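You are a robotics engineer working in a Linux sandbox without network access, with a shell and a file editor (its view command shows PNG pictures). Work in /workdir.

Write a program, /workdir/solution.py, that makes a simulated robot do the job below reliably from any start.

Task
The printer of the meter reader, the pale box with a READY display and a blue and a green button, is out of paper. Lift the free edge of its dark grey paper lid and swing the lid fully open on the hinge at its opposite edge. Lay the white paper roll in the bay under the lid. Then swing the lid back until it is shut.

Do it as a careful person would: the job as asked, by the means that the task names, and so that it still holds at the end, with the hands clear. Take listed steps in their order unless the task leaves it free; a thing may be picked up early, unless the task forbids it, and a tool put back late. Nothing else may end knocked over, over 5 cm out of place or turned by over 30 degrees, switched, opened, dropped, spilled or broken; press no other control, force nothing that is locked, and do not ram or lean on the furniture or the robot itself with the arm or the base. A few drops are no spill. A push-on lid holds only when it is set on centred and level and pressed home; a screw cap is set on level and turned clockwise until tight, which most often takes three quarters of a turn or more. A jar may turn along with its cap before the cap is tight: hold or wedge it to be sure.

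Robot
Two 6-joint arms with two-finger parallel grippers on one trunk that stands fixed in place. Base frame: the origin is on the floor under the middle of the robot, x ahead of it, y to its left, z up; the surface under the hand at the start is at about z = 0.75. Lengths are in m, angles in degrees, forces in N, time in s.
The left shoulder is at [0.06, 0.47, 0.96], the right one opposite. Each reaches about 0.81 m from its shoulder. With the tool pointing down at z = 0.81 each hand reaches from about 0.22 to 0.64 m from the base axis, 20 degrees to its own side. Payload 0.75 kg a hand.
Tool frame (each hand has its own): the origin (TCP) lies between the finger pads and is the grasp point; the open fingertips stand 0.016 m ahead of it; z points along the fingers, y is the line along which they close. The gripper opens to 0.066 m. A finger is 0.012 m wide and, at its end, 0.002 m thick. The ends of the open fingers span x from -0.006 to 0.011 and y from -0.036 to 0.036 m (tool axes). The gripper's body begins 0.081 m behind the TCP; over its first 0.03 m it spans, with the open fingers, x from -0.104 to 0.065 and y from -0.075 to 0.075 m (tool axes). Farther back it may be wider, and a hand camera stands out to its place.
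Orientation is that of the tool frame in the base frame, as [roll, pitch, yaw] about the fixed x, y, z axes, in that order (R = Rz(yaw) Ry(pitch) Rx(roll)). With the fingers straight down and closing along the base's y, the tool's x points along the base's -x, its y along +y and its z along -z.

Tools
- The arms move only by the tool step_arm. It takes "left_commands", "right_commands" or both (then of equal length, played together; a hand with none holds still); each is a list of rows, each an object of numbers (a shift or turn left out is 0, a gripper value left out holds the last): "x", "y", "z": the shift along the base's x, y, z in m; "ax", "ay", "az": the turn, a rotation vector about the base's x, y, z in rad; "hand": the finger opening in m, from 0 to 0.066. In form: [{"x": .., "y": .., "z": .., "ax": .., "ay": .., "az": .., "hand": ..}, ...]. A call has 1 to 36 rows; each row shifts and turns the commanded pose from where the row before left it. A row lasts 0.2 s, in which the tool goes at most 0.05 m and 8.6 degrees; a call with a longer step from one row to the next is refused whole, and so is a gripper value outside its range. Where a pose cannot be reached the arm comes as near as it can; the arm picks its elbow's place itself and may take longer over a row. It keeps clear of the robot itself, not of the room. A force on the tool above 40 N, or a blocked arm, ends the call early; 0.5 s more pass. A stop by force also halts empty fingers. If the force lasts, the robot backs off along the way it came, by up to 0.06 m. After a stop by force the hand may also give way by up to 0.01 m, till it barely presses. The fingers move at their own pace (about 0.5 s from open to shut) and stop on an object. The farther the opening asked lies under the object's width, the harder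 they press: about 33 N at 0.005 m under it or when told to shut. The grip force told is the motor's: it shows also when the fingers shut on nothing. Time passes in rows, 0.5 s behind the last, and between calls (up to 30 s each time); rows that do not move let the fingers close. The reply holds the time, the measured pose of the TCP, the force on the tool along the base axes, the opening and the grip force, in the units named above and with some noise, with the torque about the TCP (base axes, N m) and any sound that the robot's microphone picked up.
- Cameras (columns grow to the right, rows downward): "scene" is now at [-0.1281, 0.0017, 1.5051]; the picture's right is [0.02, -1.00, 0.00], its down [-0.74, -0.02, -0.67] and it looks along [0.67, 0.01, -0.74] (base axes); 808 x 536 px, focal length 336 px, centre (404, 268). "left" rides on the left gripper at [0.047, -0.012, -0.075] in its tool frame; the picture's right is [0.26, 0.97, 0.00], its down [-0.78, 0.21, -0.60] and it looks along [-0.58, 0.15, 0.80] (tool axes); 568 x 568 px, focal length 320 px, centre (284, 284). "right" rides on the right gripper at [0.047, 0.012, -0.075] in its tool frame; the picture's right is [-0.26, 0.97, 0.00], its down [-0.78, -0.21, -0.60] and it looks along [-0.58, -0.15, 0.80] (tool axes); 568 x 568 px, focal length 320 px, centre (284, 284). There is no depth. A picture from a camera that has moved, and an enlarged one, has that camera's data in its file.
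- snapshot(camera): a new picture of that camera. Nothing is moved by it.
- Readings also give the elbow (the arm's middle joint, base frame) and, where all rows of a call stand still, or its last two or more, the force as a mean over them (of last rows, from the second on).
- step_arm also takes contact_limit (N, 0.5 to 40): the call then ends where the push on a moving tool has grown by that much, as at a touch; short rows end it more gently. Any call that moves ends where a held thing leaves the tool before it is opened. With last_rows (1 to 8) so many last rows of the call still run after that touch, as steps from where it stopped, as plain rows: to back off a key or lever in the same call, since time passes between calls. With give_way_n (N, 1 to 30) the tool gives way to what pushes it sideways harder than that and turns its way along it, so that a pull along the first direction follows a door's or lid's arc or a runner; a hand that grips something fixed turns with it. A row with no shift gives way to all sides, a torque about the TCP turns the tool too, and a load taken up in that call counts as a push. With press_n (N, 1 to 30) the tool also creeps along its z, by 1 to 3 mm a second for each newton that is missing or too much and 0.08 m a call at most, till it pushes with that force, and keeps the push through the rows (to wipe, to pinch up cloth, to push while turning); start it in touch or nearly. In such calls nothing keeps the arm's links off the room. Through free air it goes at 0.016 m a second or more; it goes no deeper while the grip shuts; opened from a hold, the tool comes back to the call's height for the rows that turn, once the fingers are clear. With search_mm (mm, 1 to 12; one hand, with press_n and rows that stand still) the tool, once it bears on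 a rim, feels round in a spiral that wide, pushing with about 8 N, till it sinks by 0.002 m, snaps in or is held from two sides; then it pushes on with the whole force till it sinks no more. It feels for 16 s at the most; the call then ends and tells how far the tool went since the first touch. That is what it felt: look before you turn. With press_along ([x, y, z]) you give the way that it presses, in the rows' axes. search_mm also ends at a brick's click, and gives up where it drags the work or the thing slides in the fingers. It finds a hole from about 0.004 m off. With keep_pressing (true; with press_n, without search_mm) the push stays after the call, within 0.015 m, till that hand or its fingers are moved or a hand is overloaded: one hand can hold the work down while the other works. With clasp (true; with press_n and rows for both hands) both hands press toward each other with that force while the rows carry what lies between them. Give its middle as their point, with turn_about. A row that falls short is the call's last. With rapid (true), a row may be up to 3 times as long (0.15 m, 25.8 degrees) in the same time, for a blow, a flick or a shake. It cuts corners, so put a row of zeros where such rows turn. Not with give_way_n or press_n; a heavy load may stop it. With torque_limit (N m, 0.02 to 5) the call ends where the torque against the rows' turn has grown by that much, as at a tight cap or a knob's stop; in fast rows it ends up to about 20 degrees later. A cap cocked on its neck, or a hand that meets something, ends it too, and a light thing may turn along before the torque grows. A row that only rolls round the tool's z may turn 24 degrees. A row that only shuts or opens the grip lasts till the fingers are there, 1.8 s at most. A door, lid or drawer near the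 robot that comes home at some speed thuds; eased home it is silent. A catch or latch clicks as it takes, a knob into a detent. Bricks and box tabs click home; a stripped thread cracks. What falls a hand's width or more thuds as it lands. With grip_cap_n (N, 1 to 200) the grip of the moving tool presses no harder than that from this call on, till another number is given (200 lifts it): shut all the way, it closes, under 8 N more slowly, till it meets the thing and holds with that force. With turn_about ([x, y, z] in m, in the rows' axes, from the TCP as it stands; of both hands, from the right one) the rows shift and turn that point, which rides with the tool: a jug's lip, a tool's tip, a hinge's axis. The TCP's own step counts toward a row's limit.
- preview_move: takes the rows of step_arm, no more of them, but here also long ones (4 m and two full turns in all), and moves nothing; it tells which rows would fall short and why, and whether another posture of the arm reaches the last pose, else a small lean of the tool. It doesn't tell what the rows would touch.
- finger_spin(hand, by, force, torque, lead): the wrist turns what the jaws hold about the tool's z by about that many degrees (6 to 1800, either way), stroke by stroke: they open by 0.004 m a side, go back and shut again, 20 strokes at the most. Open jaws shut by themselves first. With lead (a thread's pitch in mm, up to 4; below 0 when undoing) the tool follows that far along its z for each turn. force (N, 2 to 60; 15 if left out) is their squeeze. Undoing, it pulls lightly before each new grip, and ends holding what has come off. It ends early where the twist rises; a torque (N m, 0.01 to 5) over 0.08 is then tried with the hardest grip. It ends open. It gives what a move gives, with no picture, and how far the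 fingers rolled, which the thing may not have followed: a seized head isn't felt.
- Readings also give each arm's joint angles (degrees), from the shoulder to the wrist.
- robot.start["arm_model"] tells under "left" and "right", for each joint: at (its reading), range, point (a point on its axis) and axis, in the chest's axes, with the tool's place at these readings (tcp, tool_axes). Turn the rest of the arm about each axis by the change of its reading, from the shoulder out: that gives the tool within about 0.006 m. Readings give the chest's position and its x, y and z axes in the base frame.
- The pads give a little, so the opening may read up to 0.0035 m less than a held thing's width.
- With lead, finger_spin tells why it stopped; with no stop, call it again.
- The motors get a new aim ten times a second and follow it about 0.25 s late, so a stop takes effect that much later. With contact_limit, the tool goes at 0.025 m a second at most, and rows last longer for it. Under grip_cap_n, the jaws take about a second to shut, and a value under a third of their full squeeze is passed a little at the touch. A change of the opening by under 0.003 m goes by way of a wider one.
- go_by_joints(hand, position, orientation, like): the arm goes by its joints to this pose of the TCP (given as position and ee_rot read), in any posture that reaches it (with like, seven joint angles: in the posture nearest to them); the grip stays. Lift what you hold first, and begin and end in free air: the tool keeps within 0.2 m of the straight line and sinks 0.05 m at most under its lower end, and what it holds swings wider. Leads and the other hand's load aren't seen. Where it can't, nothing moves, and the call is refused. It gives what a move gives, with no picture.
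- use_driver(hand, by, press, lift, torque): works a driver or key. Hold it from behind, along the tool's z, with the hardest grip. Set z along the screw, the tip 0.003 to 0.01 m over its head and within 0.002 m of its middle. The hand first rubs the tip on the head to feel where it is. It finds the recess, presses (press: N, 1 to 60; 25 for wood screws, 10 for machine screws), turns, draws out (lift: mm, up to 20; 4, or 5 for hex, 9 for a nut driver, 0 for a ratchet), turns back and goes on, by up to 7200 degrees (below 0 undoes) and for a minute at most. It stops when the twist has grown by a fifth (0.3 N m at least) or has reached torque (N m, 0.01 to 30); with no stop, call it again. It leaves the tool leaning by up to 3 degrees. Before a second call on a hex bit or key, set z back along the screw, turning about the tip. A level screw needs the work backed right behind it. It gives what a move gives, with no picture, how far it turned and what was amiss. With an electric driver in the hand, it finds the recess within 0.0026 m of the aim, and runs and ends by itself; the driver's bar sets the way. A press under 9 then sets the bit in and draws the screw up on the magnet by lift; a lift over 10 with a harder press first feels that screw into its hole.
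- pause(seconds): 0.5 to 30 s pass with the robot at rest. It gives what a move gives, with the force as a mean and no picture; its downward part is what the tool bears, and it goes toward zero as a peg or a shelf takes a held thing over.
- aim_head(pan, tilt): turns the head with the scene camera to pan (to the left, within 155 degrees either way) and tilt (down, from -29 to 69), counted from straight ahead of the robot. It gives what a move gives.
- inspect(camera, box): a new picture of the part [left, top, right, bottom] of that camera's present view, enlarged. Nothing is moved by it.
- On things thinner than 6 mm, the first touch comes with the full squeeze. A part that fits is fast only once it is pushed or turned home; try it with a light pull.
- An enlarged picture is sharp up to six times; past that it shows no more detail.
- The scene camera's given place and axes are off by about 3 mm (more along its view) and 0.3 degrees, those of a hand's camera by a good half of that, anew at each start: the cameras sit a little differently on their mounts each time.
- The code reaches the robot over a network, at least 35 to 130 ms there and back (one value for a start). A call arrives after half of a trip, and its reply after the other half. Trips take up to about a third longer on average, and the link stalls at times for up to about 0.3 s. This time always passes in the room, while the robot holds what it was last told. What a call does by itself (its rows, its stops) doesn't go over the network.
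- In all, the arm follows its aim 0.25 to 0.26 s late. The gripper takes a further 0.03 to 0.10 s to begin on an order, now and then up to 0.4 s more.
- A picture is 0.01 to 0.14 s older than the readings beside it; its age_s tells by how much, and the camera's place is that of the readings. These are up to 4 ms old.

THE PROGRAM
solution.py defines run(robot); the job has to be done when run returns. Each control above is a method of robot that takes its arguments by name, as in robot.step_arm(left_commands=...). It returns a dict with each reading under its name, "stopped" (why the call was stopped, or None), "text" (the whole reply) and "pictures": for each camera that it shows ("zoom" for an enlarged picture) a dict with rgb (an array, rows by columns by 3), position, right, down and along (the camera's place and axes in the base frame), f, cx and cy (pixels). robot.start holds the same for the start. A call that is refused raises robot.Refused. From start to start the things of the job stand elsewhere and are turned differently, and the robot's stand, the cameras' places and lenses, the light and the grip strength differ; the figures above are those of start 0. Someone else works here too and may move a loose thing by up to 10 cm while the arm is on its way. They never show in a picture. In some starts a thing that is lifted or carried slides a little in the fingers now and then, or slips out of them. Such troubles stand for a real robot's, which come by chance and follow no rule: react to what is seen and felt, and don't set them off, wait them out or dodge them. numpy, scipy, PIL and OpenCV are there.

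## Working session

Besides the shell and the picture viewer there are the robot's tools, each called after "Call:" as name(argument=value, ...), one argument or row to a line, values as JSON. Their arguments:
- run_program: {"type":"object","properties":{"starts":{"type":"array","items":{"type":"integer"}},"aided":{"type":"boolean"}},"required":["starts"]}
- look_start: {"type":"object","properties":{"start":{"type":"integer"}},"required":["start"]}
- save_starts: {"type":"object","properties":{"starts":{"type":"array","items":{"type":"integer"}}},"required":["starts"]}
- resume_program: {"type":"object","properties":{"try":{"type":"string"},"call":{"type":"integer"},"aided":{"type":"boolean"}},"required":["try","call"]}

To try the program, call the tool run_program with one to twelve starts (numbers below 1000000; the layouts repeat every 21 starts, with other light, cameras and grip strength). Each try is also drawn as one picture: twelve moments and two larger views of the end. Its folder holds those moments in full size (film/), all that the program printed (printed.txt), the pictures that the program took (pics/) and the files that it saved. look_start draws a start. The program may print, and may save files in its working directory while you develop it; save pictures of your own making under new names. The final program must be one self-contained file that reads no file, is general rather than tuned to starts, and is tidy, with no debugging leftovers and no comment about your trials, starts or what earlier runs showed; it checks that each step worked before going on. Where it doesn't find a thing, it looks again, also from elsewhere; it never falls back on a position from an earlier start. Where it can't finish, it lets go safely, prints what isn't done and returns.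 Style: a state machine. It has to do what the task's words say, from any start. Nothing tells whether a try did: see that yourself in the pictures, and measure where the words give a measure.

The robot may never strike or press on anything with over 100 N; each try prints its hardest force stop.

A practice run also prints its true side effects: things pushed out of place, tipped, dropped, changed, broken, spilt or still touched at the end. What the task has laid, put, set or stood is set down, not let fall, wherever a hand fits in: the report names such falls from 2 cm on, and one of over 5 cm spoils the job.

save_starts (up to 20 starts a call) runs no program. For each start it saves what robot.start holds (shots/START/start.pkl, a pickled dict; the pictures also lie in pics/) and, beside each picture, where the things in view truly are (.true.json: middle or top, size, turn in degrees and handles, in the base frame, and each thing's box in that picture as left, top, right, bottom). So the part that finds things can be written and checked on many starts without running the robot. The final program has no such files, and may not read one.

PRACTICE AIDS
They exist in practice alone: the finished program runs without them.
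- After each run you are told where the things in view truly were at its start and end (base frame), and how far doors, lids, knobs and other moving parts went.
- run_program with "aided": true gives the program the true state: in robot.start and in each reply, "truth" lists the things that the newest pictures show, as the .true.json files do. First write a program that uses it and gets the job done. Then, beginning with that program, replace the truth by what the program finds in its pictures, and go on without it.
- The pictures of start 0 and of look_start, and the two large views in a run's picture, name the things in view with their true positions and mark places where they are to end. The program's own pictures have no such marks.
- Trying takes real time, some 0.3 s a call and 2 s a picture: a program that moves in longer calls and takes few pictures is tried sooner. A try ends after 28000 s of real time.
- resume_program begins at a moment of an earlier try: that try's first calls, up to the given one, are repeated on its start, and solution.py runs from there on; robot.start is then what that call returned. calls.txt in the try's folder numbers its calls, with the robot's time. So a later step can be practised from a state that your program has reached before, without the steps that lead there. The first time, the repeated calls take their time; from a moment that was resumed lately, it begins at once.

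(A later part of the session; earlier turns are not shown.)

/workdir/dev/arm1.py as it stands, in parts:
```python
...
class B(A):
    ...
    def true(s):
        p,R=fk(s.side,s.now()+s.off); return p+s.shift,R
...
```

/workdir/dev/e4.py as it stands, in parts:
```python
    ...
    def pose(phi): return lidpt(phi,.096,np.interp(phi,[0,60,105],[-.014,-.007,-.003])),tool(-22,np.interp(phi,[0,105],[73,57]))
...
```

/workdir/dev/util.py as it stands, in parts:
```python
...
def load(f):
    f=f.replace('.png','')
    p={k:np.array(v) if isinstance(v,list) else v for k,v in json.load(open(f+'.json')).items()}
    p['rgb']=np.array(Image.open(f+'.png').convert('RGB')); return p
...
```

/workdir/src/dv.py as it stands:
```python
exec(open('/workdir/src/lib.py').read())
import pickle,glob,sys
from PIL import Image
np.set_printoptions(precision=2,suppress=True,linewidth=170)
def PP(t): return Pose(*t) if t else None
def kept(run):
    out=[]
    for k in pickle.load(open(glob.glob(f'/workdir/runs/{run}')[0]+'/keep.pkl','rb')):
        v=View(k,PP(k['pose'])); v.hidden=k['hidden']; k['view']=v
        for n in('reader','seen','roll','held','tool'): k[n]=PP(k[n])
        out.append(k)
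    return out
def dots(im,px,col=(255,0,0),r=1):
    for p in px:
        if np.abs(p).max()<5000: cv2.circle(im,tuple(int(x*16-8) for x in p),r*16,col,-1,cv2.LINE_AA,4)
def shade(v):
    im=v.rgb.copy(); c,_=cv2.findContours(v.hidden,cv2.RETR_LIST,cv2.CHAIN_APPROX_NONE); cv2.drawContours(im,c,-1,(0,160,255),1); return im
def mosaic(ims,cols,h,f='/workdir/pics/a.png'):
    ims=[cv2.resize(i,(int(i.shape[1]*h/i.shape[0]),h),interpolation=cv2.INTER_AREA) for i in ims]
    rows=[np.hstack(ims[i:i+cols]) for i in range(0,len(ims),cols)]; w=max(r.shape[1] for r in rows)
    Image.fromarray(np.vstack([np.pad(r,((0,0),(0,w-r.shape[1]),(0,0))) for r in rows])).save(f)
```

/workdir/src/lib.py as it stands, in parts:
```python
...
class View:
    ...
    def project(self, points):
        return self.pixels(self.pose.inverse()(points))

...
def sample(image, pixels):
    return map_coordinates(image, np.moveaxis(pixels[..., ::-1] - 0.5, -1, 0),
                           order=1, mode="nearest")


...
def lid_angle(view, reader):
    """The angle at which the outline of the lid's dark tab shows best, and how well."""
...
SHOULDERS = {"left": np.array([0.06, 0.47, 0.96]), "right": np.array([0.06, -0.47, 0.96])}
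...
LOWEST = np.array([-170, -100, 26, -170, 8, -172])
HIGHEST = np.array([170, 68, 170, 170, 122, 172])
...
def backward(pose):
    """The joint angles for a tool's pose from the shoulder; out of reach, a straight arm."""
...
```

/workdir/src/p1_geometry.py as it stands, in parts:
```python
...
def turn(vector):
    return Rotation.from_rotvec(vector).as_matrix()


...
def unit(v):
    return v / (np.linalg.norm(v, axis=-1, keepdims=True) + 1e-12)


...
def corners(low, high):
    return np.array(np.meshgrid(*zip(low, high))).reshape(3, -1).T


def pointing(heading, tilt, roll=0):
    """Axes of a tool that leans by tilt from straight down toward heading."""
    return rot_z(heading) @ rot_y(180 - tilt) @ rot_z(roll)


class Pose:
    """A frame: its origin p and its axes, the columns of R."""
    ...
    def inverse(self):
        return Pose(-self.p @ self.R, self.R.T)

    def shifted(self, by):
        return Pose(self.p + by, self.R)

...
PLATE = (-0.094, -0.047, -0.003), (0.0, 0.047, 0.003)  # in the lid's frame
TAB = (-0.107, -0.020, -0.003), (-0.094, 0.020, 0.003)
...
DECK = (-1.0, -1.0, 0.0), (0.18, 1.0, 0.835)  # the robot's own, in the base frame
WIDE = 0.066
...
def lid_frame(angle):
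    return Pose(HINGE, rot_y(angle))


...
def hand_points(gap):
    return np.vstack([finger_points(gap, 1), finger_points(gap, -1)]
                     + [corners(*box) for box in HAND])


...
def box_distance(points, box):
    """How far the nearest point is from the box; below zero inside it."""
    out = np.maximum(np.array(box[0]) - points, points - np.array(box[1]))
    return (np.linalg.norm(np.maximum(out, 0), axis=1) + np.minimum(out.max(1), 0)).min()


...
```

Call:
run_program(
  starts=[0],
)

```text
start 0: the program ran to its end; ended at 221 s after 138 calls; force stops 0; side effects: none; picture: runs/012_start0/film.png
truly, at the start (base frame, m): paper lid middle [0.62, 0.065, 0.835], turned to -0.0 degrees (shut 0.0, open 105.0); printer paper roll middle [0.274, -0.033, 0.771], turned -132.0 degrees; bench scale tare button middle [0.504, -0.15, 0.769], slid to -0.0 (shut 0.0, open 0.002); ultrasonic water meter middle [0.538, -0.307, 0.803], turned -90.0 degrees; bench scale middle [0.59, -0.095, 0.759], turned -90.0 degrees; read button middle [0.529, 0.19, 0.788], slid to -0.0 (shut 0.0, open 0.004); print button middle [0.529, 0.14, 0.788], slid to -0.0 (shut 0.0, open 0.004); tester clamp lever middle [0.55, 0.44, 0.846], turned to 0.0 degrees (shut 0.0, open 90.0); meter reader middle [0.588, 0.18, 0.791], turned -90.0 degrees; ultrasonic water meter middle [0.66, -0.307, 0.803], turned -90.0 degrees
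truly, at the end (base frame, m): paper lid middle [0.683, 0.065, 0.883], turned to 105.0 degrees (shut 0.0, open 105.0); printer paper roll middle [0.274, -0.033, 0.771], turned -132.0 degrees; paper roll bay top [0.623, 0.065, 0.78], turned -90.0 degrees; read button middle [0.529, 0.19, 0.788], slid to -0.0 (shut 0.0, open 0.004); meter reader middle [0.588, 0.18, 0.791], turned -90.0 degrees; print button middle [0.529, 0.14, 0.788], slid to -0.0 (shut 0.0, open 0.004); worn fibre washer middle [0.755, 0.267, 0.755], turned -90.0 degrees; worn fibre washer middle [0.739, 0.294, 0.755], turned -90.0 degrees; scrap dish middle [0.755, 0.285, 0.763], turned -90.0 degrees; worn fibre washer middle [0.771, 0.294, 0.755], turned -90.0 degrees; tester clamp lever middle [0.55, 0.44, 0.846], turned to 0.0 degrees (shut 0.0, open 90.0); test record pad middle [0.8, 0.055, 0.754], turned -90.0 degrees; meter reader cord middle [0.855, 0.186, 0.772]; bench scale middle [0.59, -0.095, 0.759], turned -90.0 degrees; rubber sealing washer middle [0.833, 0.358, 0.755], turned -90.0 degrees; ink pad middle [0.765, -0.065, 0.756], turned -90.0 degrees
truly, parts that move: paper lid turns from 0 (shut) to 105 (open) degrees: -0 at the start, -0 to 105 on the way, 105 at the end; bench scale tare button slides from 0 (shut) to 2 (open) mm: -0 at the start, -0 to -0 on the way, -0 at the end; read button slides from 0 (shut) to 4 (open) mm: -0 at the start, -0 to -0 on the way, -0 at the end; print button slides from 0 (shut) to 4 (open) mm: -0 at the start, -0 to -0 on the way, -0 at the end; tester clamp lever turns from 0 (shut) to 90 (open) degrees: 0 at the start, 0 to 0 on the way, 0 at the end; tester clamp ram slides from 0 (shut) to 17 (open) mm: 0 at the start, 0 to 0 on the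 way, 0 at the end; hand pump lever turns from 0 (shut) to 35 (open) degrees: -0 at the start, -0 to -0 on the way, -0 at the end; spare meter lid turns from 0 (shut) to 265 (open) degrees: -0 at the start, -0 to -0 on the way, -0 at the end
(48, 180, 57, 12) tip [13.5  -1.33 47.7 ] 0.0564 [-4.2 26.8 17.  34.5] [ -2.8 -36.4  17.1 -29.5]
(48, 180, 62, 12) tip [13.88 -1.63 50.28] 0.0612 [ 0.5 28.9 11.  34.8] [  2.3 -37.3  11.  -32.2]
(48, 180, 50, 12) tip [13.96 -2.32 54.71] 0.0501 [ 9.4 22.7 11.2 25. ] [  9.7 -29.4  11.  -27.4]
(48, 180, 30, 0) tip [ 1.76 -2.13 41.57] 0.0297 [-25.7  12.7   5.5  24.8] [-25.7 -28.2   5.1 -16.6]
(42, 180, 57, 12) tip [14.8   0.07 44.48] 0.0561 [-4.  28.1 18.6 36.4] [ -3.4 -36.   18.8 -27.9]
(55, 180, 57, 12) tip [13.25 -1.2  50.95] 0.0567 [-1.6 27.1 10.9 33.5] [ -0.2 -35.4  10.8 -29.5]
(48, 0, 57, 12) tip [14.59 -0.73 45.6 ] 0.0567 [ -7.  -38.   18.1 -29. ] [-9.7 27.5 17.7 37.5]
```

```bash
cd /workdir; sed -n '50,175p' runs/012_start0/log.txt | cut -c1-170 | paste - - - | sed 's/  */ /g' | cut -c1-260
```

```text
sight 208 0.995 2.909 [-1.12 0.04 1.03]	 #28 l 36 t 73.0 F [-20.5, 9.1, 0.4] gap 0.066 	 #29 l 17 t 77.1 F [-23.5, 7.0, 0.1] gap 0.066 
 miss [ 1.36 3.09 -6.97] a [-20, 42, 65, -36, 50, -104] mid [0.1, -0.9, 0.1, -0.7, -0.8, 0.5] half [0.3, 1.5, 0.9, 0.4, 0.6, 0.0]	sight 225 0.996 3.036 [0.21 1.25 0.58]	 #31 l 11 t 80.2 F [19.7, -15.9, -3.5] gap 0.066 
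 miss [-2.67 1.5 -2.95] a [-39, 36, 75, 6, 43, -94] mid [0.2, -0.5, -1.2, -0.9, 0.3, 0.8] half [0.3, 1.4, 0.7, 0.3, 0.4, 0.0]	sight 260 0.977 6.109 [ 0.4 -0.07 0.68]	 #33 l 36 t 88.3 F [-20.6, 20.0, -0.8] gap 0.057 
 #34 l 18 t 92.8 F [-20.9, 21.4, 2.0] gap 0.057 	 miss [ 0.34 2.91 -4.34] a [-45, 58, 43, 43, 50, 124] mid [0.2, -1.7, 0.1, -0.2, -0.8, 0.1] half [0.3, 1.2, 0.5, 0.4, 0.2, 0.0]	 #35 l 3 t 94.0 F [24.0, -25.3, -5.5] gap 0.057 
 miss [-0.78 0.75 0.46] a [-45, 58, 45, 44, 48, 123] mid [0.2, -2.0, 0.9, 0.3, -1.6, -0.4] half [0.3, 1.4, 0.9, 0.4, 0.6, 0.4]	 #37 l 5 t 95.8 F [5.0, -7.4, 3.4] gap 0.057 	 miss [-2.62 2.48 -4.45] a [-45, 58, 48, 46, 45, 120] mid [0.2, -1.7, 0.2, 0.5, -1.4, -
 #38 l 2 t 96.9 F [-20.7, 22.7, 3.5] gap 0.057 	 miss [-0.62 1.28 -0.65] a [-45, 59, 47, 46, 46, 120] mid [0.2, -1.8, 0.4, 0.7, -1.7, -0.8] half [0.3, 1.5, 0.1, 0.4, 0.1, 0.4]	 #39 l 2 t 97.9 F [16.7, -19.6, -7.0] gap 0.057 
 miss [ 1.18 -0.92 6.05] a [-45, 59, 46, 46, 46, 120] mid [0.2, -1.7, 0.8, 0.9, -2.0, -1.1] half [0.3, 1.5, 0.5, 0.4, 0.3, 0.4]	 #40 l 2 t 99.0 F [-0.1, -0.9, 4.8] gap 0.057 	 miss [-0.02 -0.02 -0.55] a [-45, 59, 47, 47, 45, 119] mid [0.2, -1.7, 0.8, 0.9, -2.0
 #41 l 3 t 100.3 F [-5.6, 4.5, 4.2] gap 0.057 	 miss [-0.99 0.99 -2.41] a [-45, 59, 47, 47, 45, 119] mid [0.2, -1.7, 0.7, 1.0, -2.0, -1.3] half [0.3, 1.5, 0.4, 0.4, 0.3, 0.4]	 z 56 [10.92 0.99 53.49]
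 #42 l 3 t 101.5 F [-11.7, 10.8, 4.4] gap 0.057 	 miss [ 0.33 -0.61 2.41] a [-45, 59, 47, 47, 45, 118] mid [0.2, -1.7, 0.7, 1.0, -2.0, -1.3] half [0.3, 1.5, 0.4, 0.4, 0.3, 0.4]	 z 53 [12.3 -0.67 55.35]
 #43 l 3 t 102.8 F [4.7, -5.9, 4.3] gap 0.057 	 miss [-0.76 0.5 -0.07] a [-45, 59, 48, 48, 44, 117] mid [0.2, -1.7, 0.7, 1.0, -2.0, -1.3] half [0.3, 1.5, 0.4, 0.4, 0.3, 0.4]	 z 50 [11.22 0.47 49.88]
 #44 l 3 t 104.0 F [-18.7, 19.0, 4.6] gap 0.057 	 miss [-0.84 1. 2.04] a [-45, 60, 48, 48, 44, 118] mid [0.2, -1.7, 0.7, 1.0, -2.0, -1.3] half [0.3, 1.5, 0.4, 0.4, 0.3, 0.4]	 z 47 [11.09 0.98 48.97]
 #45 l 3 t 105.2 F [-7.5, 8.7, 5.9] gap 0.057 	 miss [ 0.67 -0.99 4.06] a [-45, 60, 47, 48, 44, 117] mid [0.2, -1.7, 0.7, 1.0, -2.0, -1.3] half [0.3, 1.5, 0.4, 0.4, 0.3, 0.4]	 z 44 [12.7 -1.07 48.07]
 #46 l 4 t 106.7 F [5.2, -6.4, 8.7] gap 0.056 	 miss [ 1.29 -1.29 6.48] a [-45, 60, 48, 49, 43, 116] mid [0.2, -1.7, 0.7, 1.0, -2.0, -1.3] half [0.3, 1.5, 0.4, 0.4, 0.3, 0.4]	 z 41 [13.5 -1.33 47.7 ]
 #48 l 5 t 108.5 F [16.4, -15.7, -6.5] gap 0.057 	 miss [-0.11 -1.66 4.23] a [-45, 57, 47, 46, 46, 120] mid [0.2, -1.7, 0.7, 1.0, -2.0, -1.3] half [0.3, 1.5, 0.4, 0.4, 0.3, 0.4]	 #49 l 2 t 109.7 F [-20.0, 20.3, 2.4] gap 0.062 
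 miss [-0.08 1.85 1.96] a [-45, 57, 47, 46, 46, 121] mid [0.2, -1.5, 0.4, 0.9, -2.0, -1.4] half [0.3, 1.7, 0.7, 0.2, 0.3, 0.4]	 #51 l 5 t 111.5 F [-14.8, 13.7, 3.9] gap 0.062 	 miss [ 0.58 -0.32 -0.75] a [-45, 59, 47, 47, 45, 118] mid [0.2, -1.6, 0.4, 0.8, -1.
 #52 l 2 t 112.5 F [23.8, -24.3, -6.4] gap 0.062 	 miss [-0.92 0.68 0.35] a [-45, 58, 47, 46, 45, 119] mid [0.2, -1.5, 0.3, 0.9, -2.0, -1.1] half [0.3, 1.5, 0.5, 0.0, 0.2, 0.1]	 #53 l 2 t 113.6 F [-21.6, 19.7, 4.4] gap 0.062 
 miss [ 0.78 -2.22 0.35] a [-45, 59, 46, 46, 45, 120] mid [0.2, -1.7, 0.7, 1.1, -2.0, -1.2] half [0.3, 1.3, 0.1, 0.2, 0.1, 0.2]	 #54 l 2 t 114.7 F [3.3, -1.9, -5.7] gap 0.062 	 miss [ 1.08 -0.72 1.35] a [-45, 59, 46, 46, 46, 120] mid [0.2, -1.9, 1.3, 1.4, -2.3
 #55 l 2 t 115.7 F [23.3, -25.6, -7.8] gap 0.062 	 miss [-1.32 0.88 -3.35] a [-45, 59, 48, 47, 45, 119] mid [0.2, -1.8, 1.0, 1.4, -2.2, -1.4] half [0.3, 1.5, 0.4, 0.3, 0.0, 0.3]	 #56 l 3 t 117.0 F [-18.1, 18.3, 4.6] gap 0.062 
 miss [-0.89 1.19 -0.81] a [-45, 59, 48, 47, 45, 118] mid [0.2, -1.7, 0.8, 1.4, -2.2, -1.4] half [0.3, 1.6, 0.6, 0.4, 0.0, 0.3]	 z 56 [11.05 1.23 55.13]	 #57 l 2 t 118.1 F [-6.2, 5.8, 4.8] gap 0.062 
 miss [ 1.83 -0.91 3.31] a [-45, 60, 47, 48, 45, 118] mid [0.2, -1.7, 0.8, 1.4, -2.2, -1.4] half [0.3, 1.6, 0.6, 0.4, 0.0, 0.3]	 z 53 [13.95 -0.92 56.44]	 #58 l 4 t 119.5 F [-10.0, 11.3, 6.5] gap 0.062 
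 miss [-0.56 0.6 -0.57] a [-45, 60, 48, 48, 44, 118] mid [0.2, -1.7, 0.8, 1.4, -2.2, -1.4] half [0.3, 1.6, 0.6, 0.4, 0.0, 0.3]	 z 50 [11.47 0.56 49.45]	 #59 l 3 t 120.8 F [-24.1, 24.2, 7.5] gap 0.061 
 miss [ 0.86 -0.9 3.04] a [-45, 60, 47, 48, 44, 118] mid [0.2, -1.7, 0.8, 1.4, -2.2, -1.4] half [0.3, 1.6, 0.6, 0.4, 0.0, 0.3]	 z 47 [12.85 -0.94 50.03]	 #60 l 4 t 122.2 F [9.9, -12.7, 10.3] gap 0.061 
 miss [ 1.67 -1.59 6.06] a [-45, 60, 47, 49, 44, 116] mid [0.2, -1.7, 0.8, 1.4, -2.2, -1.4] half [0.3, 1.6, 0.6, 0.4, 0.0, 0.3]	 z 44 [13.88 -1.63 50.28]	 #62 l 6 t 124.2 F [-1.9, 1.3, -8.6] gap 0.062 
 miss [ 1.99 -2.66 3.73] a [-45, 58, 45, 45, 47, 122] mid [0.2, -1.7, 0.8, 1.4, -2.2, -1.4] half [0.3, 1.6, 0.6, 0.4, 0.0, 0.3]	 #63 l 2 t 125.4 F [4.9, -6.1, 4.5] gap 0.05 	 miss [ 0.52 0.55 -1.74] a [-45, 58, 47, 46, 46, 120] mid [0.2, -1.9, 0.8, 1.3, -2.2, 
 #65 l 4 t 127.0 F [4.8, -4.1, 5.1] gap 0.05 	 miss [0.68 0.78 0.15] a [-45, 59, 47, 47, 45, 119] mid [0.2, -1.9, 0.9, 1.2, -2.3, -1.4] half [0.3, 1.4, 0.6, 0.2, 0.1, 0.3]	 #66 l 2 t 128.0 F [-4.8, 5.0, -7.3] gap 0.05 
 miss [-1.12 -0.72 -1.55] a [-45, 59, 47, 46, 45, 120] mid [0.2, -1.9, 1.0, 1.5, -2.3, -1.4] half [0.3, 1.5, 0.7, 0.0, 0.1, 0.3]	 #67 l 2 t 129.0 F [24.5, -26.6, -6.8] gap 0.05 	 miss [-0.32 -0.72 0.35] a [-45, 59, 47, 46, 45, 120] mid [0.2, -1.9, 1.0, 1.6, -2
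 #68 l 4 t 130.5 F [1.2, -1.6, 5.1] gap 0.05 	 miss [0.11 0.89 0.19] a [-45, 59, 47, 47, 45, 118] mid [0.2, -1.9, 0.9, 1.7, -2.3, -1.5] half [0.3, 1.5, 0.7, 0.2, 0.1, 0.4]	 z 56 [12.08 0.92 56.16]
 #69 l 3 t 131.7 F [7.0, -6.2, 4.1] gap 0.05 	 miss [-0.07 -1.41 2.41] a [-45, 59, 47, 48, 45, 118] mid [0.2, -1.9, 0.9, 1.7, -2.3, -1.5] half [0.3, 1.5, 0.7, 0.2, 0.1, 0.4]	 z 53 [12.01 -1.42 55.49]
 #70 l 3 t 132.9 F [-9.2, 11.4, 4.5] gap 0.05 	 miss [1.74 1.3 1.93] a [-45, 60, 48, 48, 44, 118] mid [0.2, -1.9, 0.9, 1.7, -2.3, -1.5] half [0.3, 1.5, 0.7, 0.2, 0.1, 0.4]	 z 50 [13.78 1.26 51.95]
 #71 l 3 t 134.2 F [-5.6, 6.5, 4.8] gap 0.05 	 miss [ 1.86 -2.2 7.64] a [-45, 60, 47, 48, 44, 118] mid [0.2, -1.9, 0.9, 1.7, -2.3, -1.5] half [0.3, 1.5, 0.7, 0.2, 0.1, 0.4]	 z 47 [13.96 -2.32 54.71]
 #73 l 4 t 135.8 F [4.5, -3.9, -8.3] gap 0.05 	 miss [ 1.29 -0.46 3.93] a [-45, 57, 47, 46, 46, 121] mid [0.2, -1.9, 0.9, 1.7, -2.3, -1.5] half [0.3, 1.5, 0.7, 0.2, 0.1, 0.4]	 #74 l 3 t 137.2 F [21.9, -22.9, -6.4] gap 0.03 
 miss [-2.86 0.29 -0.87] a [-46, 54, 53, 49, 44, 116] mid [0.3, -1.4, 0.1, 1.3, -1.9, -1.2] half [0.2, 1.1, 0.0, 0.0, 0.0, 0.1]	 #76 l 4 t 138.9 F [-18.4, 18.4, 4.7] gap 0.03 	 miss [0.01 2.02 2.02] a [-46, 56, 53, 49, 44, 116] mid [0.2, -1.1, -0.3, 1.3, -1.8,
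 #77 l 2 t 140.0 F [-19.7, 21.7, 3.2] gap 0.03 	 miss [ 2.91 -1.38 0.82] a [-46, 57, 51, 49, 44, 116] mid [0.2, -1.4, 0.2, 1.3, -1.7, -1.2] half [0.2, 1.1, 0.0, 0.0, 0.0, 0.0]	 #78 l 2 t 141.0 F [22.3, -22.6, -6.8] gap 0.03 
 miss [ 1.91 -1.18 0.52] a [-46, 57, 51, 49, 45, 117] mid [0.1, -1.7, 0.7, 1.4, -1.9, -1.4] half [0.2, 1.4, 0.5, 0.0, 0.0, 0.2]	 #79 l 2 t 142.2 F [23.5, -23.2, -8.3] gap 0.03 	 miss [-0.09 1.42 -1.28] a [-46, 56, 52, 49, 44, 116] mid [0.1, -1.7, 0.7, 1.3, -1.
 #80 l 2 t 143.2 F [-10.1, 11.1, -2.3] gap 0.03 	 miss [0.91 0.52 1.52] a [-46, 56, 52, 49, 44, 116] mid [0.1, -1.7, 0.7, 1.3, -1.9, -1.4] half [0.2, 1.4, 0.5, 0.0, 0.1, 0.2]	 #81 l 4 t 144.7 F [4.3, -4.9, 5.0] gap 0.03 
 miss [-0.76 -0.77 1.26] a [-46, 57, 52, 49, 44, 115] mid [0.2, -1.7, 0.7, 1.3, -2.1, -1.4] half [0.2, 1.4, 0.5, 0.0, 0.2, 0.1]	 z 56 [-0.74 -0.75 57.28]	 #82 l 3 t 145.9 F [4.1, -5.1, 4.5] gap 0.03 
 miss [-0.64 0.13 -0.12] a [-46, 57, 53, 50, 43, 114] mid [0.2, -1.7, 0.7, 1.3, -2.1, -1.4] half [0.2, 1.4, 0.5, 0.0, 0.2, 0.1]	 z 53 [-0.61 0.14 52.91]	 #83 l 2 t 147.0 F [-15.1, 16.6, 4.1] gap 0.03 
 miss [-0.12 -0.06 1.21] a [-46, 57, 52, 50, 43, 115] mid [0.2, -1.7, 0.7, 1.3, -2.1, -1.4] half [0.2, 1.4, 0.5, 0.0, 0.2, 0.1]	 z 50 [-0.16 -0.1 51.15]	 #84 l 3 t 148.2 F [-10.0, 9.8, 5.6] gap 0.03 
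 miss [-0.91 0.54 0.03] a [-46, 58, 52, 50, 43, 114] mid [0.2, -1.7, 0.7, 1.3, -2.1, -1.4] half [0.2, 1.4, 0.5, 0.0, 0.2, 0.1]	 z 47 [-0.98 0.57 46.95]	 #85 l 3 t 149.4 F [-18.5, 18.5, 5.5] gap 0.03 
 miss [-0.19 -0.26 0.25] a [-46, 58, 52, 50, 43, 114] mid [0.2, -1.7, 0.7, 1.3, -2.1, -1.4] half [0.2, 1.4, 0.5, 0.0, 0.2, 0.1]	 z 44 [-0.24 -0.28 44.19]	 #86 l 3 t 150.6 F [-0.6, 0.7, 7.0] gap 0.03 
 miss [-0.07 0.14 0.67] a [-46, 58, 52, 51, 43, 113] mid [0.2, -1.7, 0.7, 1.3, -2.1, -1.4] half [0.2, 1.4, 0.5, 0.0, 0.2, 0.1]	 z 41 [-0.08 0.15 41.67]	 #87 l 3 t 151.9 F [-18.9, 19.4, 5.3] gap 0.03 
 miss [ 0.64 -1.05 3.59] a [-46, 58, 52, 50, 43, 114] mid [0.2, -1.7, 0.7, 1.3, -2.1, -1.4] half [0.2, 1.4, 0.5, 0.0, 0.2, 0.1]	 z 38 [ 0.59 -1.12 41.51]	 #88 l 4 t 153.3 F [8.5, -9.2, 6.4] gap 0.03 
```

```bash
cd /workdir/src; cat > t6.py <<'E'
from dv import *
K=[k for k in kept('012_start0') if k['name']=='bay']
ims=[]
for k in K:
    im=k['view'].rgb.copy(); v=k['view']; r=k['reader']
    for a,b in (((-.04,-.04),(-.04,.04)),((-.04,.04),(.04,.04)),((.04,.04),(.04,-.04)),((.04,-.04),(-.04,-.04))):
        dots(im,v.project(r(np.linspace((*a,.052),(*b,.052),15))))
    ims.append(im)
mosaic(ims[:4]+ims[5:],3,480)
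E
python3 t6.py
```

```text
(no output)
```

View /workdir/pics/a.png

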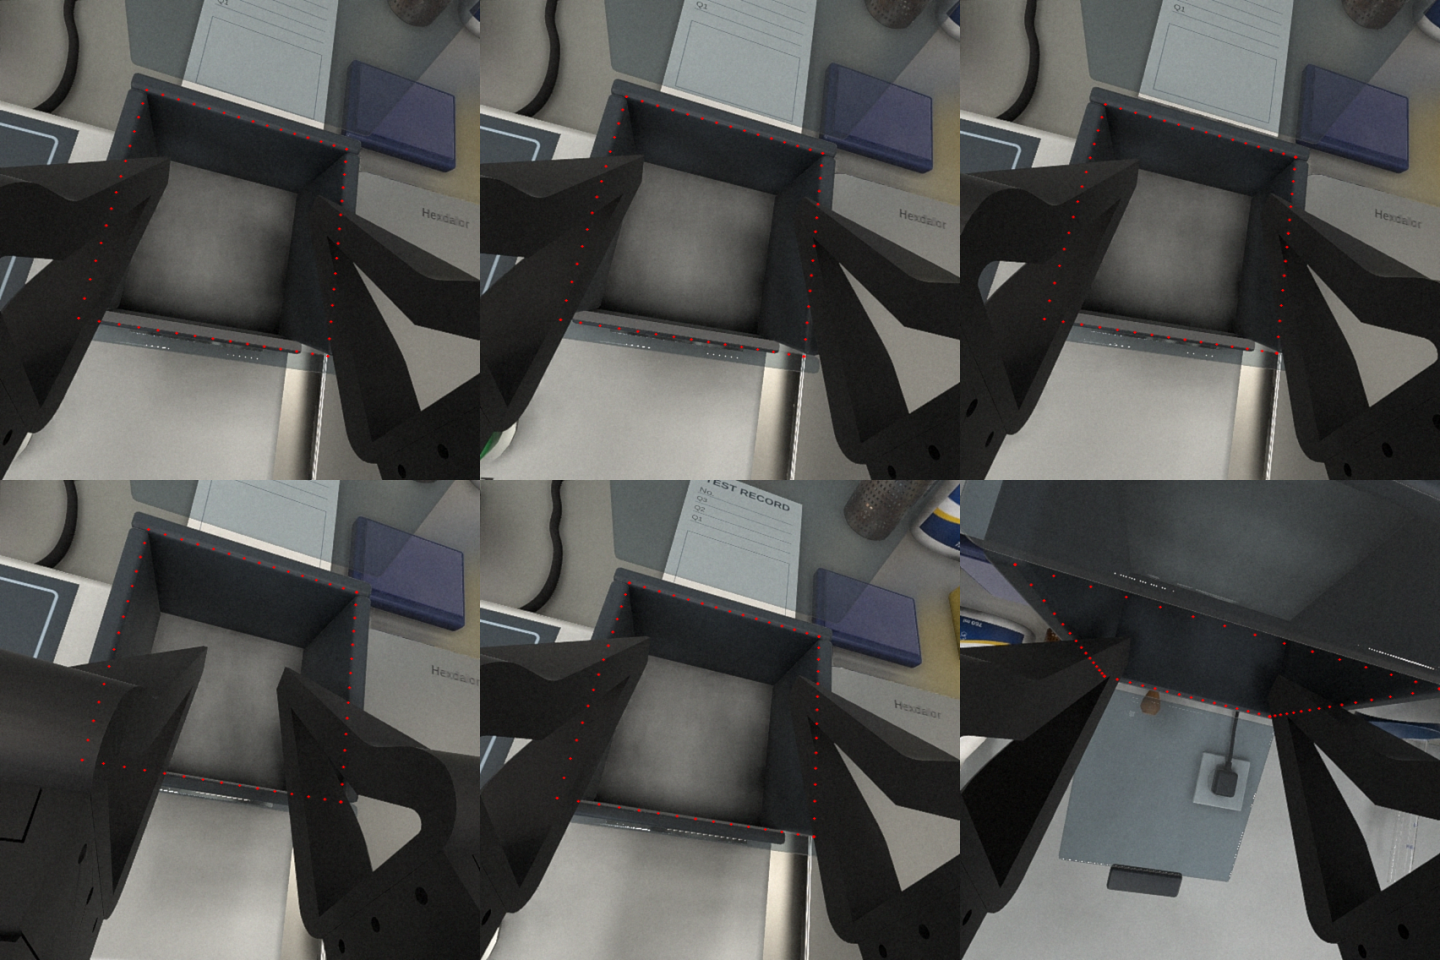

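```bash
cd /workdir/src; cat > t7.py <<'E'
from dv import *
import json
def room(side,poses):
    S=Pose(SHOULDERS[side]); q=np.array([backward(S.inverse()@p) for p in poses]); return np.minimum(q-LOWEST,HIGHEST-q).min(),q[-1]
def rotx(a): return turn(np.radians(a)*X)
for n in range(21):
    T={t['name']:t for t in json.load(open(glob.glob(f'/workdir/shots/{n}/pics/*scene*.true.json')[0]))['things']}
    t=T.get('printer paper roll')
    if not t: print(n,'none'); continue
    c=np.array(t['centre']); best=[]
    for flip in(0,180):
        for tilt in range(-50,51,5):
            R=pointing(t['yaw']+90+flip,tilt,180); P=Pose(c-R@np.array([-.0103,0,.0212]),R)
            way=[P.shifted(.04*Z),P]; r,q=room('left',way)
            pts=P(hand_points(WIDE)); cl=min(box_distance(pts,DECK),pts[:,2].min()-.75)
            best.append((min(r,12)+1000*min(cl,.012)-.02*abs(tilt),flip,tilt,round(r),round(cl*1e3),q.round().astype(int).tolist()))
    print(n,c,t['yaw'],*max(best)[1:])
E
python3 t7.py
```

```text
0 [ 0.27 -0.03  0.77] -132.0 180 0 20 26 [-67, 48, 66, 0, 66, -25]
1 [0.37 0.15 0.77] -178.0 180 0 36 26 [-45, 32, 98, 0, 50, 43]
2 [ 0.23 -0.05  0.77] 77.0 180 0 17 26 [-71, 51, 61, 0, 68, 122]
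3 [ 0.27 -0.05  0.77] 141.0 180 0 16 26 [-67, 52, 58, 0, 70, 62]
4 [0.33 0.08 0.77] -162.0 180 0 33 26 [-55, 35, 92, 0, 53, 17]
5 [0.27 0.01 0.77] 169.0 180 0 27 26 [-65, 41, 79, 0, 59, 36]
6 [ 0.26 -0.    0.77] -86.0 180 0 25 17 [-68, 43, 77, 0, 60, -72]
7 [0.26 0.11 0.77] 151.0 180 0 38 26 [-59, 27, 106, 0, 46, 60]
8 [0.43 0.05 0.77] -3.0 180 0 13 26 [-49, 55, 52, 0, 73, -136]
9 [0.36 0.04 0.77] -130.0 180 0 25 26 [-56, 43, 75, 0, 61, -16]
10 [0.35 0.01 0.77] -69.0 180 0 19 26 [-59, 49, 65, 0, 66, -80]
11 [0.41 0.02 0.77] -8.0 0 0 15 26 [-52, 53, 56, 0, 71, 46]
12 [ 0.26 -0.03  0.77] -48.0 180 0 18 19 [-69, 50, 62, 0, 68, -111]
13 [0.22 0.18 0.77] 130.0 180 -15 30 14 [-50, 18, 126, -25, 38, 110]
14 [0.23 0.06 0.77] 78.0 180 0 35 26 [-66, 33, 95, 0, 52, 126]
15 [0.25 0.08 0.77] 63.0 180 0 28 26 [-63, 32, 98, 0, 51, 144]
16 [0.26 0.07 0.77] -77.0 180 0 36 17 [-65, 32, 97, 0, 51, -78]
17 [0.24 0.02 0.77] -178.0 180 25 12 7 [-71, 56, 55, 7, 94, 16]
18 [ 0.29 -0.06  0.77] 34.0 0 0 13 26 [-67, 55, 52, 0, 73, -11]
19 [ 0.42 -0.02  0.77] -94.0 180 -15 13 21 [-59, 55, 55, 14, 62, -60]
20 [0.36 0.18 0.77] -54.0 180 0 39 26 [-45, 29, 103, 0, 48, -81]
```

```bash
cd /workdir/src; cat x1.py; cat > t6.py <<'E'
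from dv import *
ims=[]
for r in ['009_start0','009_start4']+['010_start%d'%i for i in range(5)]:
    try: K=kept(r)
    except Exception as e: print(r,e); continue
    print(r,[k['name'] for k in K])
    ims+=[k['view'].rgb for k in K if k['name'] in('roll','held')]
print(len(ims)); mosaic(ims[:20],5,300)
E
python3 t6.py
```

```text
def run(robot):
    r=_R(robot); arm=Arm(r,'left'); out=[]
    def go(q,pace):
        try: _fo(arm,[q],pace); st=''
        except Interrupted as e: st='!'
        return st
    def F(): return np.linalg.norm(r.last['left_wrist_force'])
    for a3 in (62,52,44,36,28):
        q=np.array([-32,47+(62-a3)*.35,a3,-17,48,-100.]); st=go(q,.02); st+=go(q,.02); line='a3 %d %s|'%(a3,st)
        for pace in (.004,.02):
            for d in ((1,-1),(-1,1),(1,1),(-1,-1)):
                q=q+np.r_[0,np.array(d)*3,0,0,0]; st=go(q,pace); line+=' %.0f%s'%(F(),st)
            line+=' |'
        out.append(line)
    print('\n'.join(out))
009_start0 ['zoom', 'reader', 'reader', 'reader', 'reader', 'zoom', 'scene', 'rollzoom', 'roll', 'roll', 'held', 'reader', 'held', 'reader']
009_start4 ['zoom', 'reader', 'reader', 'reader', 'reader', 'zoom', 'scene', 'rollzoom', 'roll', 'roll', 'held', 'reader', 'held', 'reader']
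010_start0 [Errno 2] No such file or directory: '/workdir/runs/010_start0/keep.pkl'
010_start1 [Errno 2] No such file or directory: '/workdir/runs/010_start1/keep.pkl'
010_start2 [Errno 2] No such file or directory: '/workdir/runs/010_start2/keep.pkl'
010_start3 [Errno 2] No such file or directory: '/workdir/runs/010_start3/keep.pkl'
010_start4 [Errno 2] No such file or directory: '/workdir/runs/010_start4/keep.pkl'
8
```

View /workdir/pics/a.png

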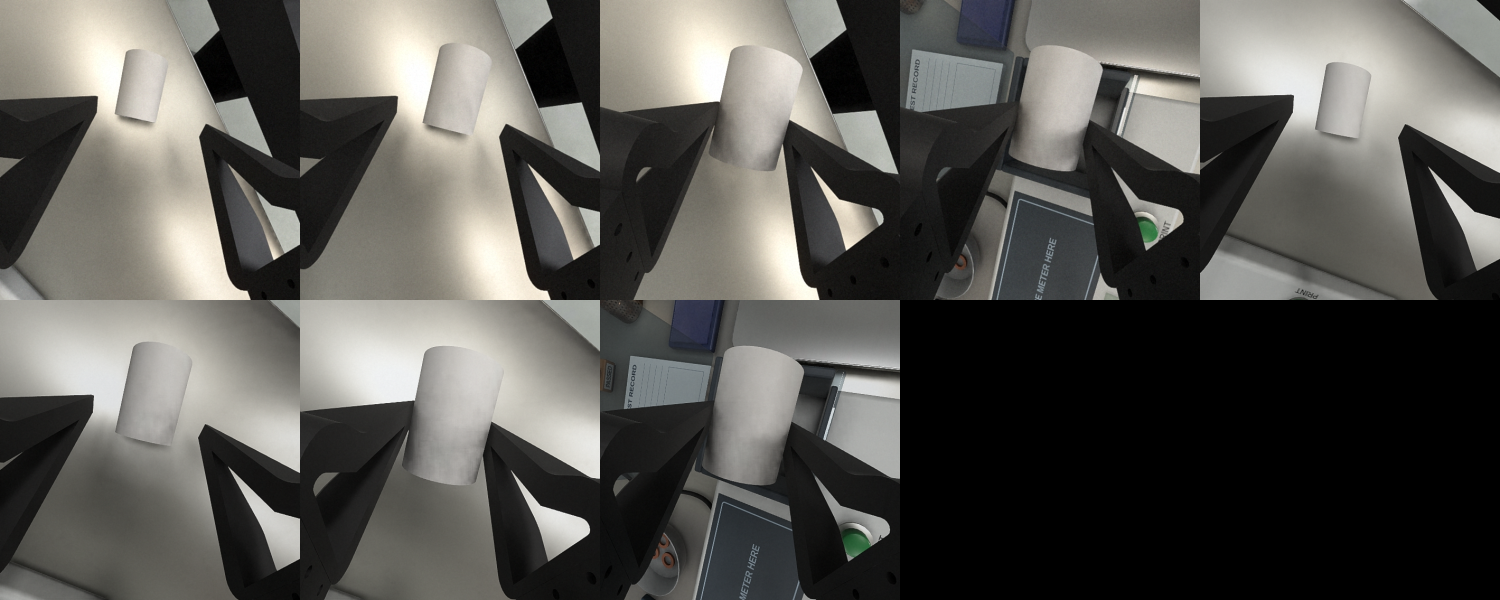

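```bash
cd /workdir/src; cat > t6.py <<'E'
from dv import *
ims=[]
for r in ['009_start0','009_start4','011_start19','012_start0']:
    for k in kept(r):
        if k['name']=='zoom':
            v=k['view']; rd=PP(k['fit'][0]); a,s=lid_angle(v,rd); print(r,a,s,rd.p*1e3)
            im=cv2.resize(v.rgb,None,fx=3,fy=3,interpolation=cv2.INTER_CUBIC); tr=105 if a>50 else 0
            im=(255*(im/255)**.6).astype('u1')
            for b in (TAB,PLATE): dots(im,3*v.project((rd@lid_frame(tr))(corners(*b))),r=2)
            c=(3*v.project(rd([0.02,0,.08]))).astype(int); ims.append(im[max(c[1]-400,0):c[1]+400,c[0]-260:c[0]+260])
mosaic(ims[:6],6,420)
mosaic(ims[:4],4,640)
E
python3 t6.py
```

```text
009_start0 38.400000000000034 0.6577557 [619.53  60.31 782.56]
009_start0 102.8000000000001 0.8934876 [619.61  60.27 782.46]
009_start4 38.20000000000004 0.61996245 [624.77  60.13 783.26]
009_start4 103.40000000000009 0.73523664 [624.95  60.14 783.36]
011_start19 38.400000000000034 0.6959909 [617.18 165.51 785.  ]
011_start19 101.6000000000001 0.955086 [620.55 164.6  785.06]
012_start0 38.400000000000034 0.6548175 [619.42  60.33 782.63]
012_start0 103.0000000000001 0.9026287 [619.42  60.29 782.61]
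```

View /workdir/pics/a.png

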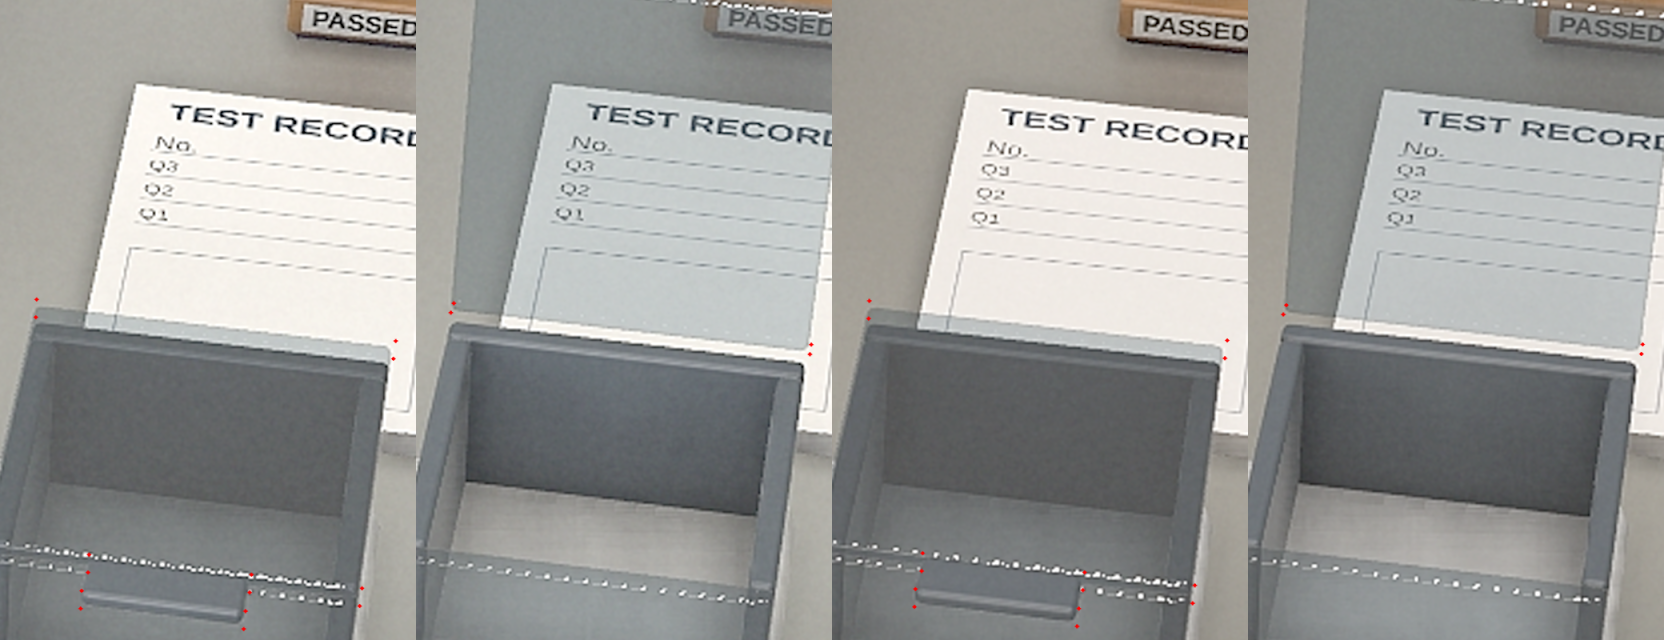

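```bash
cd /workdir/src; cat > t6.py <<'E'
from dv import *
ims=[]
K=[k for k in kept('012_start0') if k['name']=='reader'][:7]+[k for k in kept('011_start19') if k['name']=='reader'][:1]
for i,k in enumerate(K):
    v=k['view']; rd=v.pose@PP(k['fit'][0]); tr=105 if 4<=i<7 else 0
    im=cv2.resize(v.rgb,None,fx=4,fy=4,interpolation=cv2.INTER_CUBIC)
    im=(255*(im/255)**.6).astype('u1')
    for b in (TAB,PLATE): dots(im,4*v.project((rd@lid_frame(tr))(corners(*b))),r=2)
    c=(4*v.project((rd@lid_frame(tr))([-.09,0,0]))).astype(int); print(c//4,lid_angle(v,rd))
    im=np.pad(im,((900,900),(900,900),(0,0))); c=np.clip(c,-400,2700)+900
    ims.append(im[c[1]-400:c[1]+400,c[0]-400:c[0]+400])
mosaic(ims,4,420)
E
python3 t6.py
```

```text
[457 379] (np.float64(97.00000000000009), np.float32(0.1795726))
[442 110] (np.float64(-0.9999999999999973), np.float32(0.65155363))
[189 112] (np.float64(3.000000000000006), np.float32(0.36168927))
[ 95 306] (np.float64(42.40000000000004), np.float32(0.1761762))
[846 -35] (np.float64(16.80000000000002), np.float32(0.15634121))
[ 275 -353] (np.float64(103.8000000000001), np.float32(0.16567567))
[-204  216] (np.float64(21.00000000000002), np.float32(0.43939412))
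[485 343] (np.float64(9.600000000000012), np.float32(0.21349521))
```

View /workdir/pics/a.png

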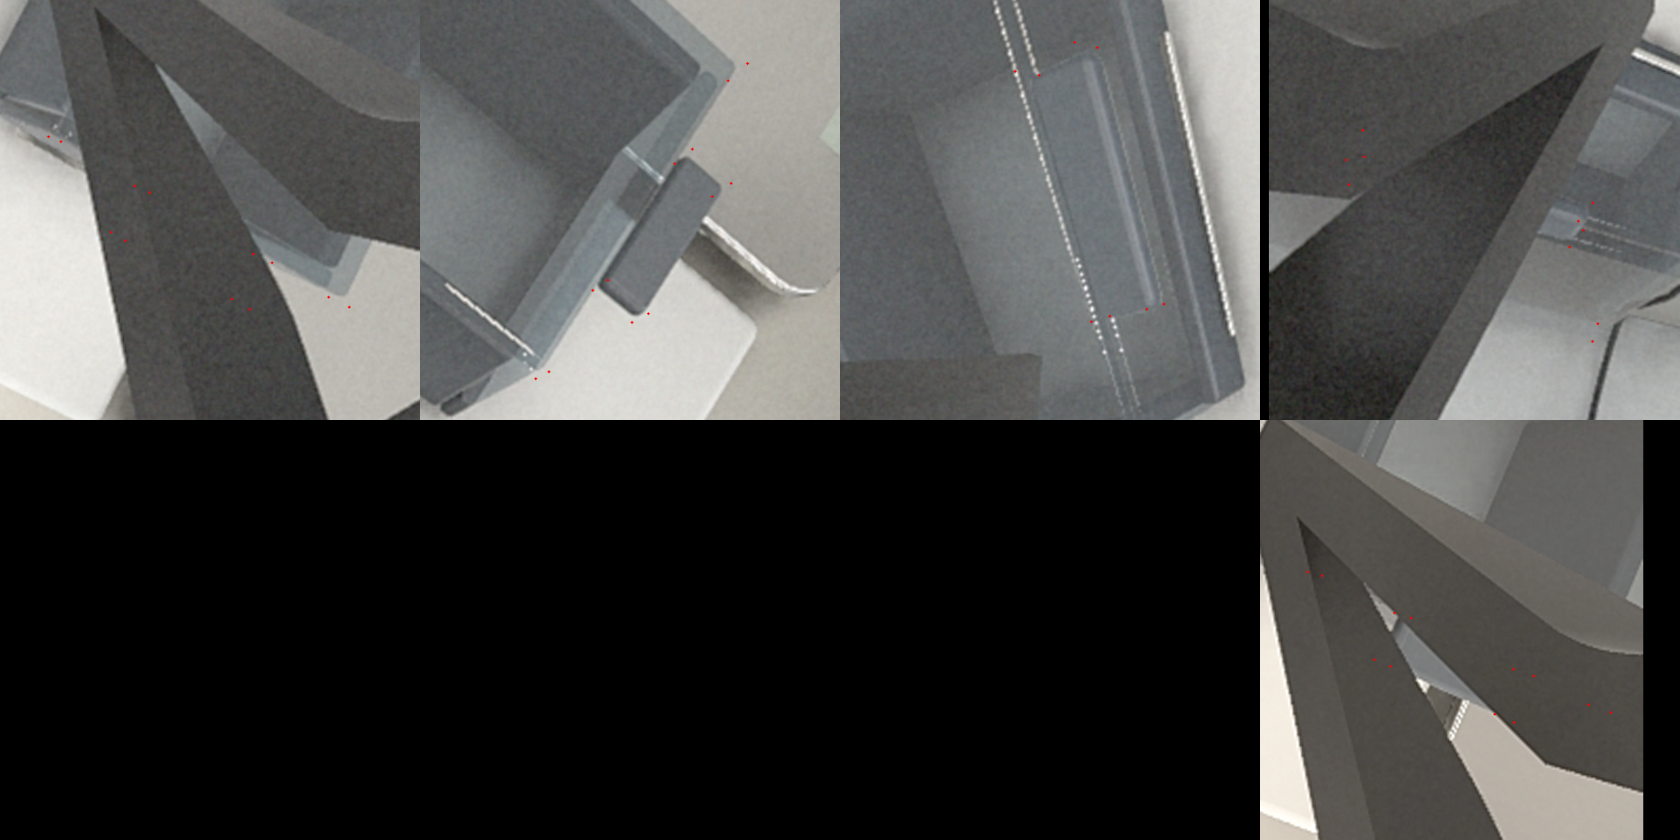

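```bash
cd /workdir/src; cat > t6.py <<'E'
from dv import *
from scipy.optimize import minimize
D=[]
for r in ['009_start0','009_start4','011_start19','012_start0']:
    K=kept(r); k=[k for k in K if k['name']=='reader'][1]; D.append((k['view'],k['view'].pose@PP(k['fit'][0]),0))
    k=[k for k in K if k['name']=='zoom'][1]; D.append((k['view'],PP(k['fit'][0]),105))
k=[k for k in K if k['name']=='bay'][-1]; D.append((k['view'],k['reader'],105))
def sc(v,rd,ang,box,d=1):
    pixels = v.project((rd @ lid_frame(ang))(corners(*box)))
    a = cv2.convexHull(pixels.astype("f4"))[:, 0]
    side = np.roll(a, -1, 0) - a
    out = unit(side[:, ::-1] * [1, -1]); out *= np.sign(((a - a.mean(0)) * out).sum(1))[:, None]
    on = a + side * np.linspace(0.15, 0.85, 12)[:, None, None]
    step = sample(v.light, on + d * out) - sample(v.light, on - d * out)
    return np.average(step.mean(0),weights=np.linalg.norm(side, axis=1)**1.5)
def B(x): return (-x[0]/1e3,-x[2]/1e3,x[3]/1e3),(-x[1]/1e3,x[2]/1e3,x[4]/1e3)
x=np.array([106,94,18,-2.5,2.5])
for d in(3,2,1):
    x=minimize(lambda x:-sum(sc(*q,B(x),d) for q in D),x,method='Powell').x; print(x,[round(float(sc(*q,B(x),d)),2) for q in D])
for v,rd,a in D:
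    A=np.arange(a-6,a+6,.2); print(a,A[np.argmax([sc(v,rd,b,B(x),1.5) for b in A])].round(1),end='; ')
ims=[]
for v,rd,a in D[1::2]+D[0::4]+D[2:3]:
    im=cv2.resize(v.rgb,None,fx=5,fy=5,interpolation=cv2.INTER_CUBIC); im=(255*(im/255)**.6).astype('u1')
    for b in (B(x),PLATE): dots(im,5*v.project((rd@lid_frame(a))(corners(*b))),r=2)
    c=(5*v.project((rd@lid_frame(a))([-.1,0,0]))).astype(int)+900; im=np.pad(im,((900,900),(900,900),(0,0)))
    ims.append(im[c[1]-300:c[1]+300,c[0]-300:c[0]+300])
mosaic(ims,4,400)
E
python3 t6.py
```

```text
[107.72  92.75  20.74  -1.25  -1.25] [0.51, 0.22, 0.5, 0.18, 0.5, 0.09, 0.52, 0.22, 0.86]
[106.47  93.58  19.53   1.05  -2.31] [0.52, 0.16, 0.57, 0.1, 0.55, -0.02, 0.54, 0.16, 0.75]
[106.34  93.87  19.35   1.13  -2.63] [0.4, 0.07, 0.47, 0.02, 0.44, -0.03, 0.39, 0.08, 0.58]
0 0.2; 105 104.0; 0 0.2; 105 103.0; 0 0.2; 105 102.4; 0 0.4; 105 104.0; 105 105.0; 
```

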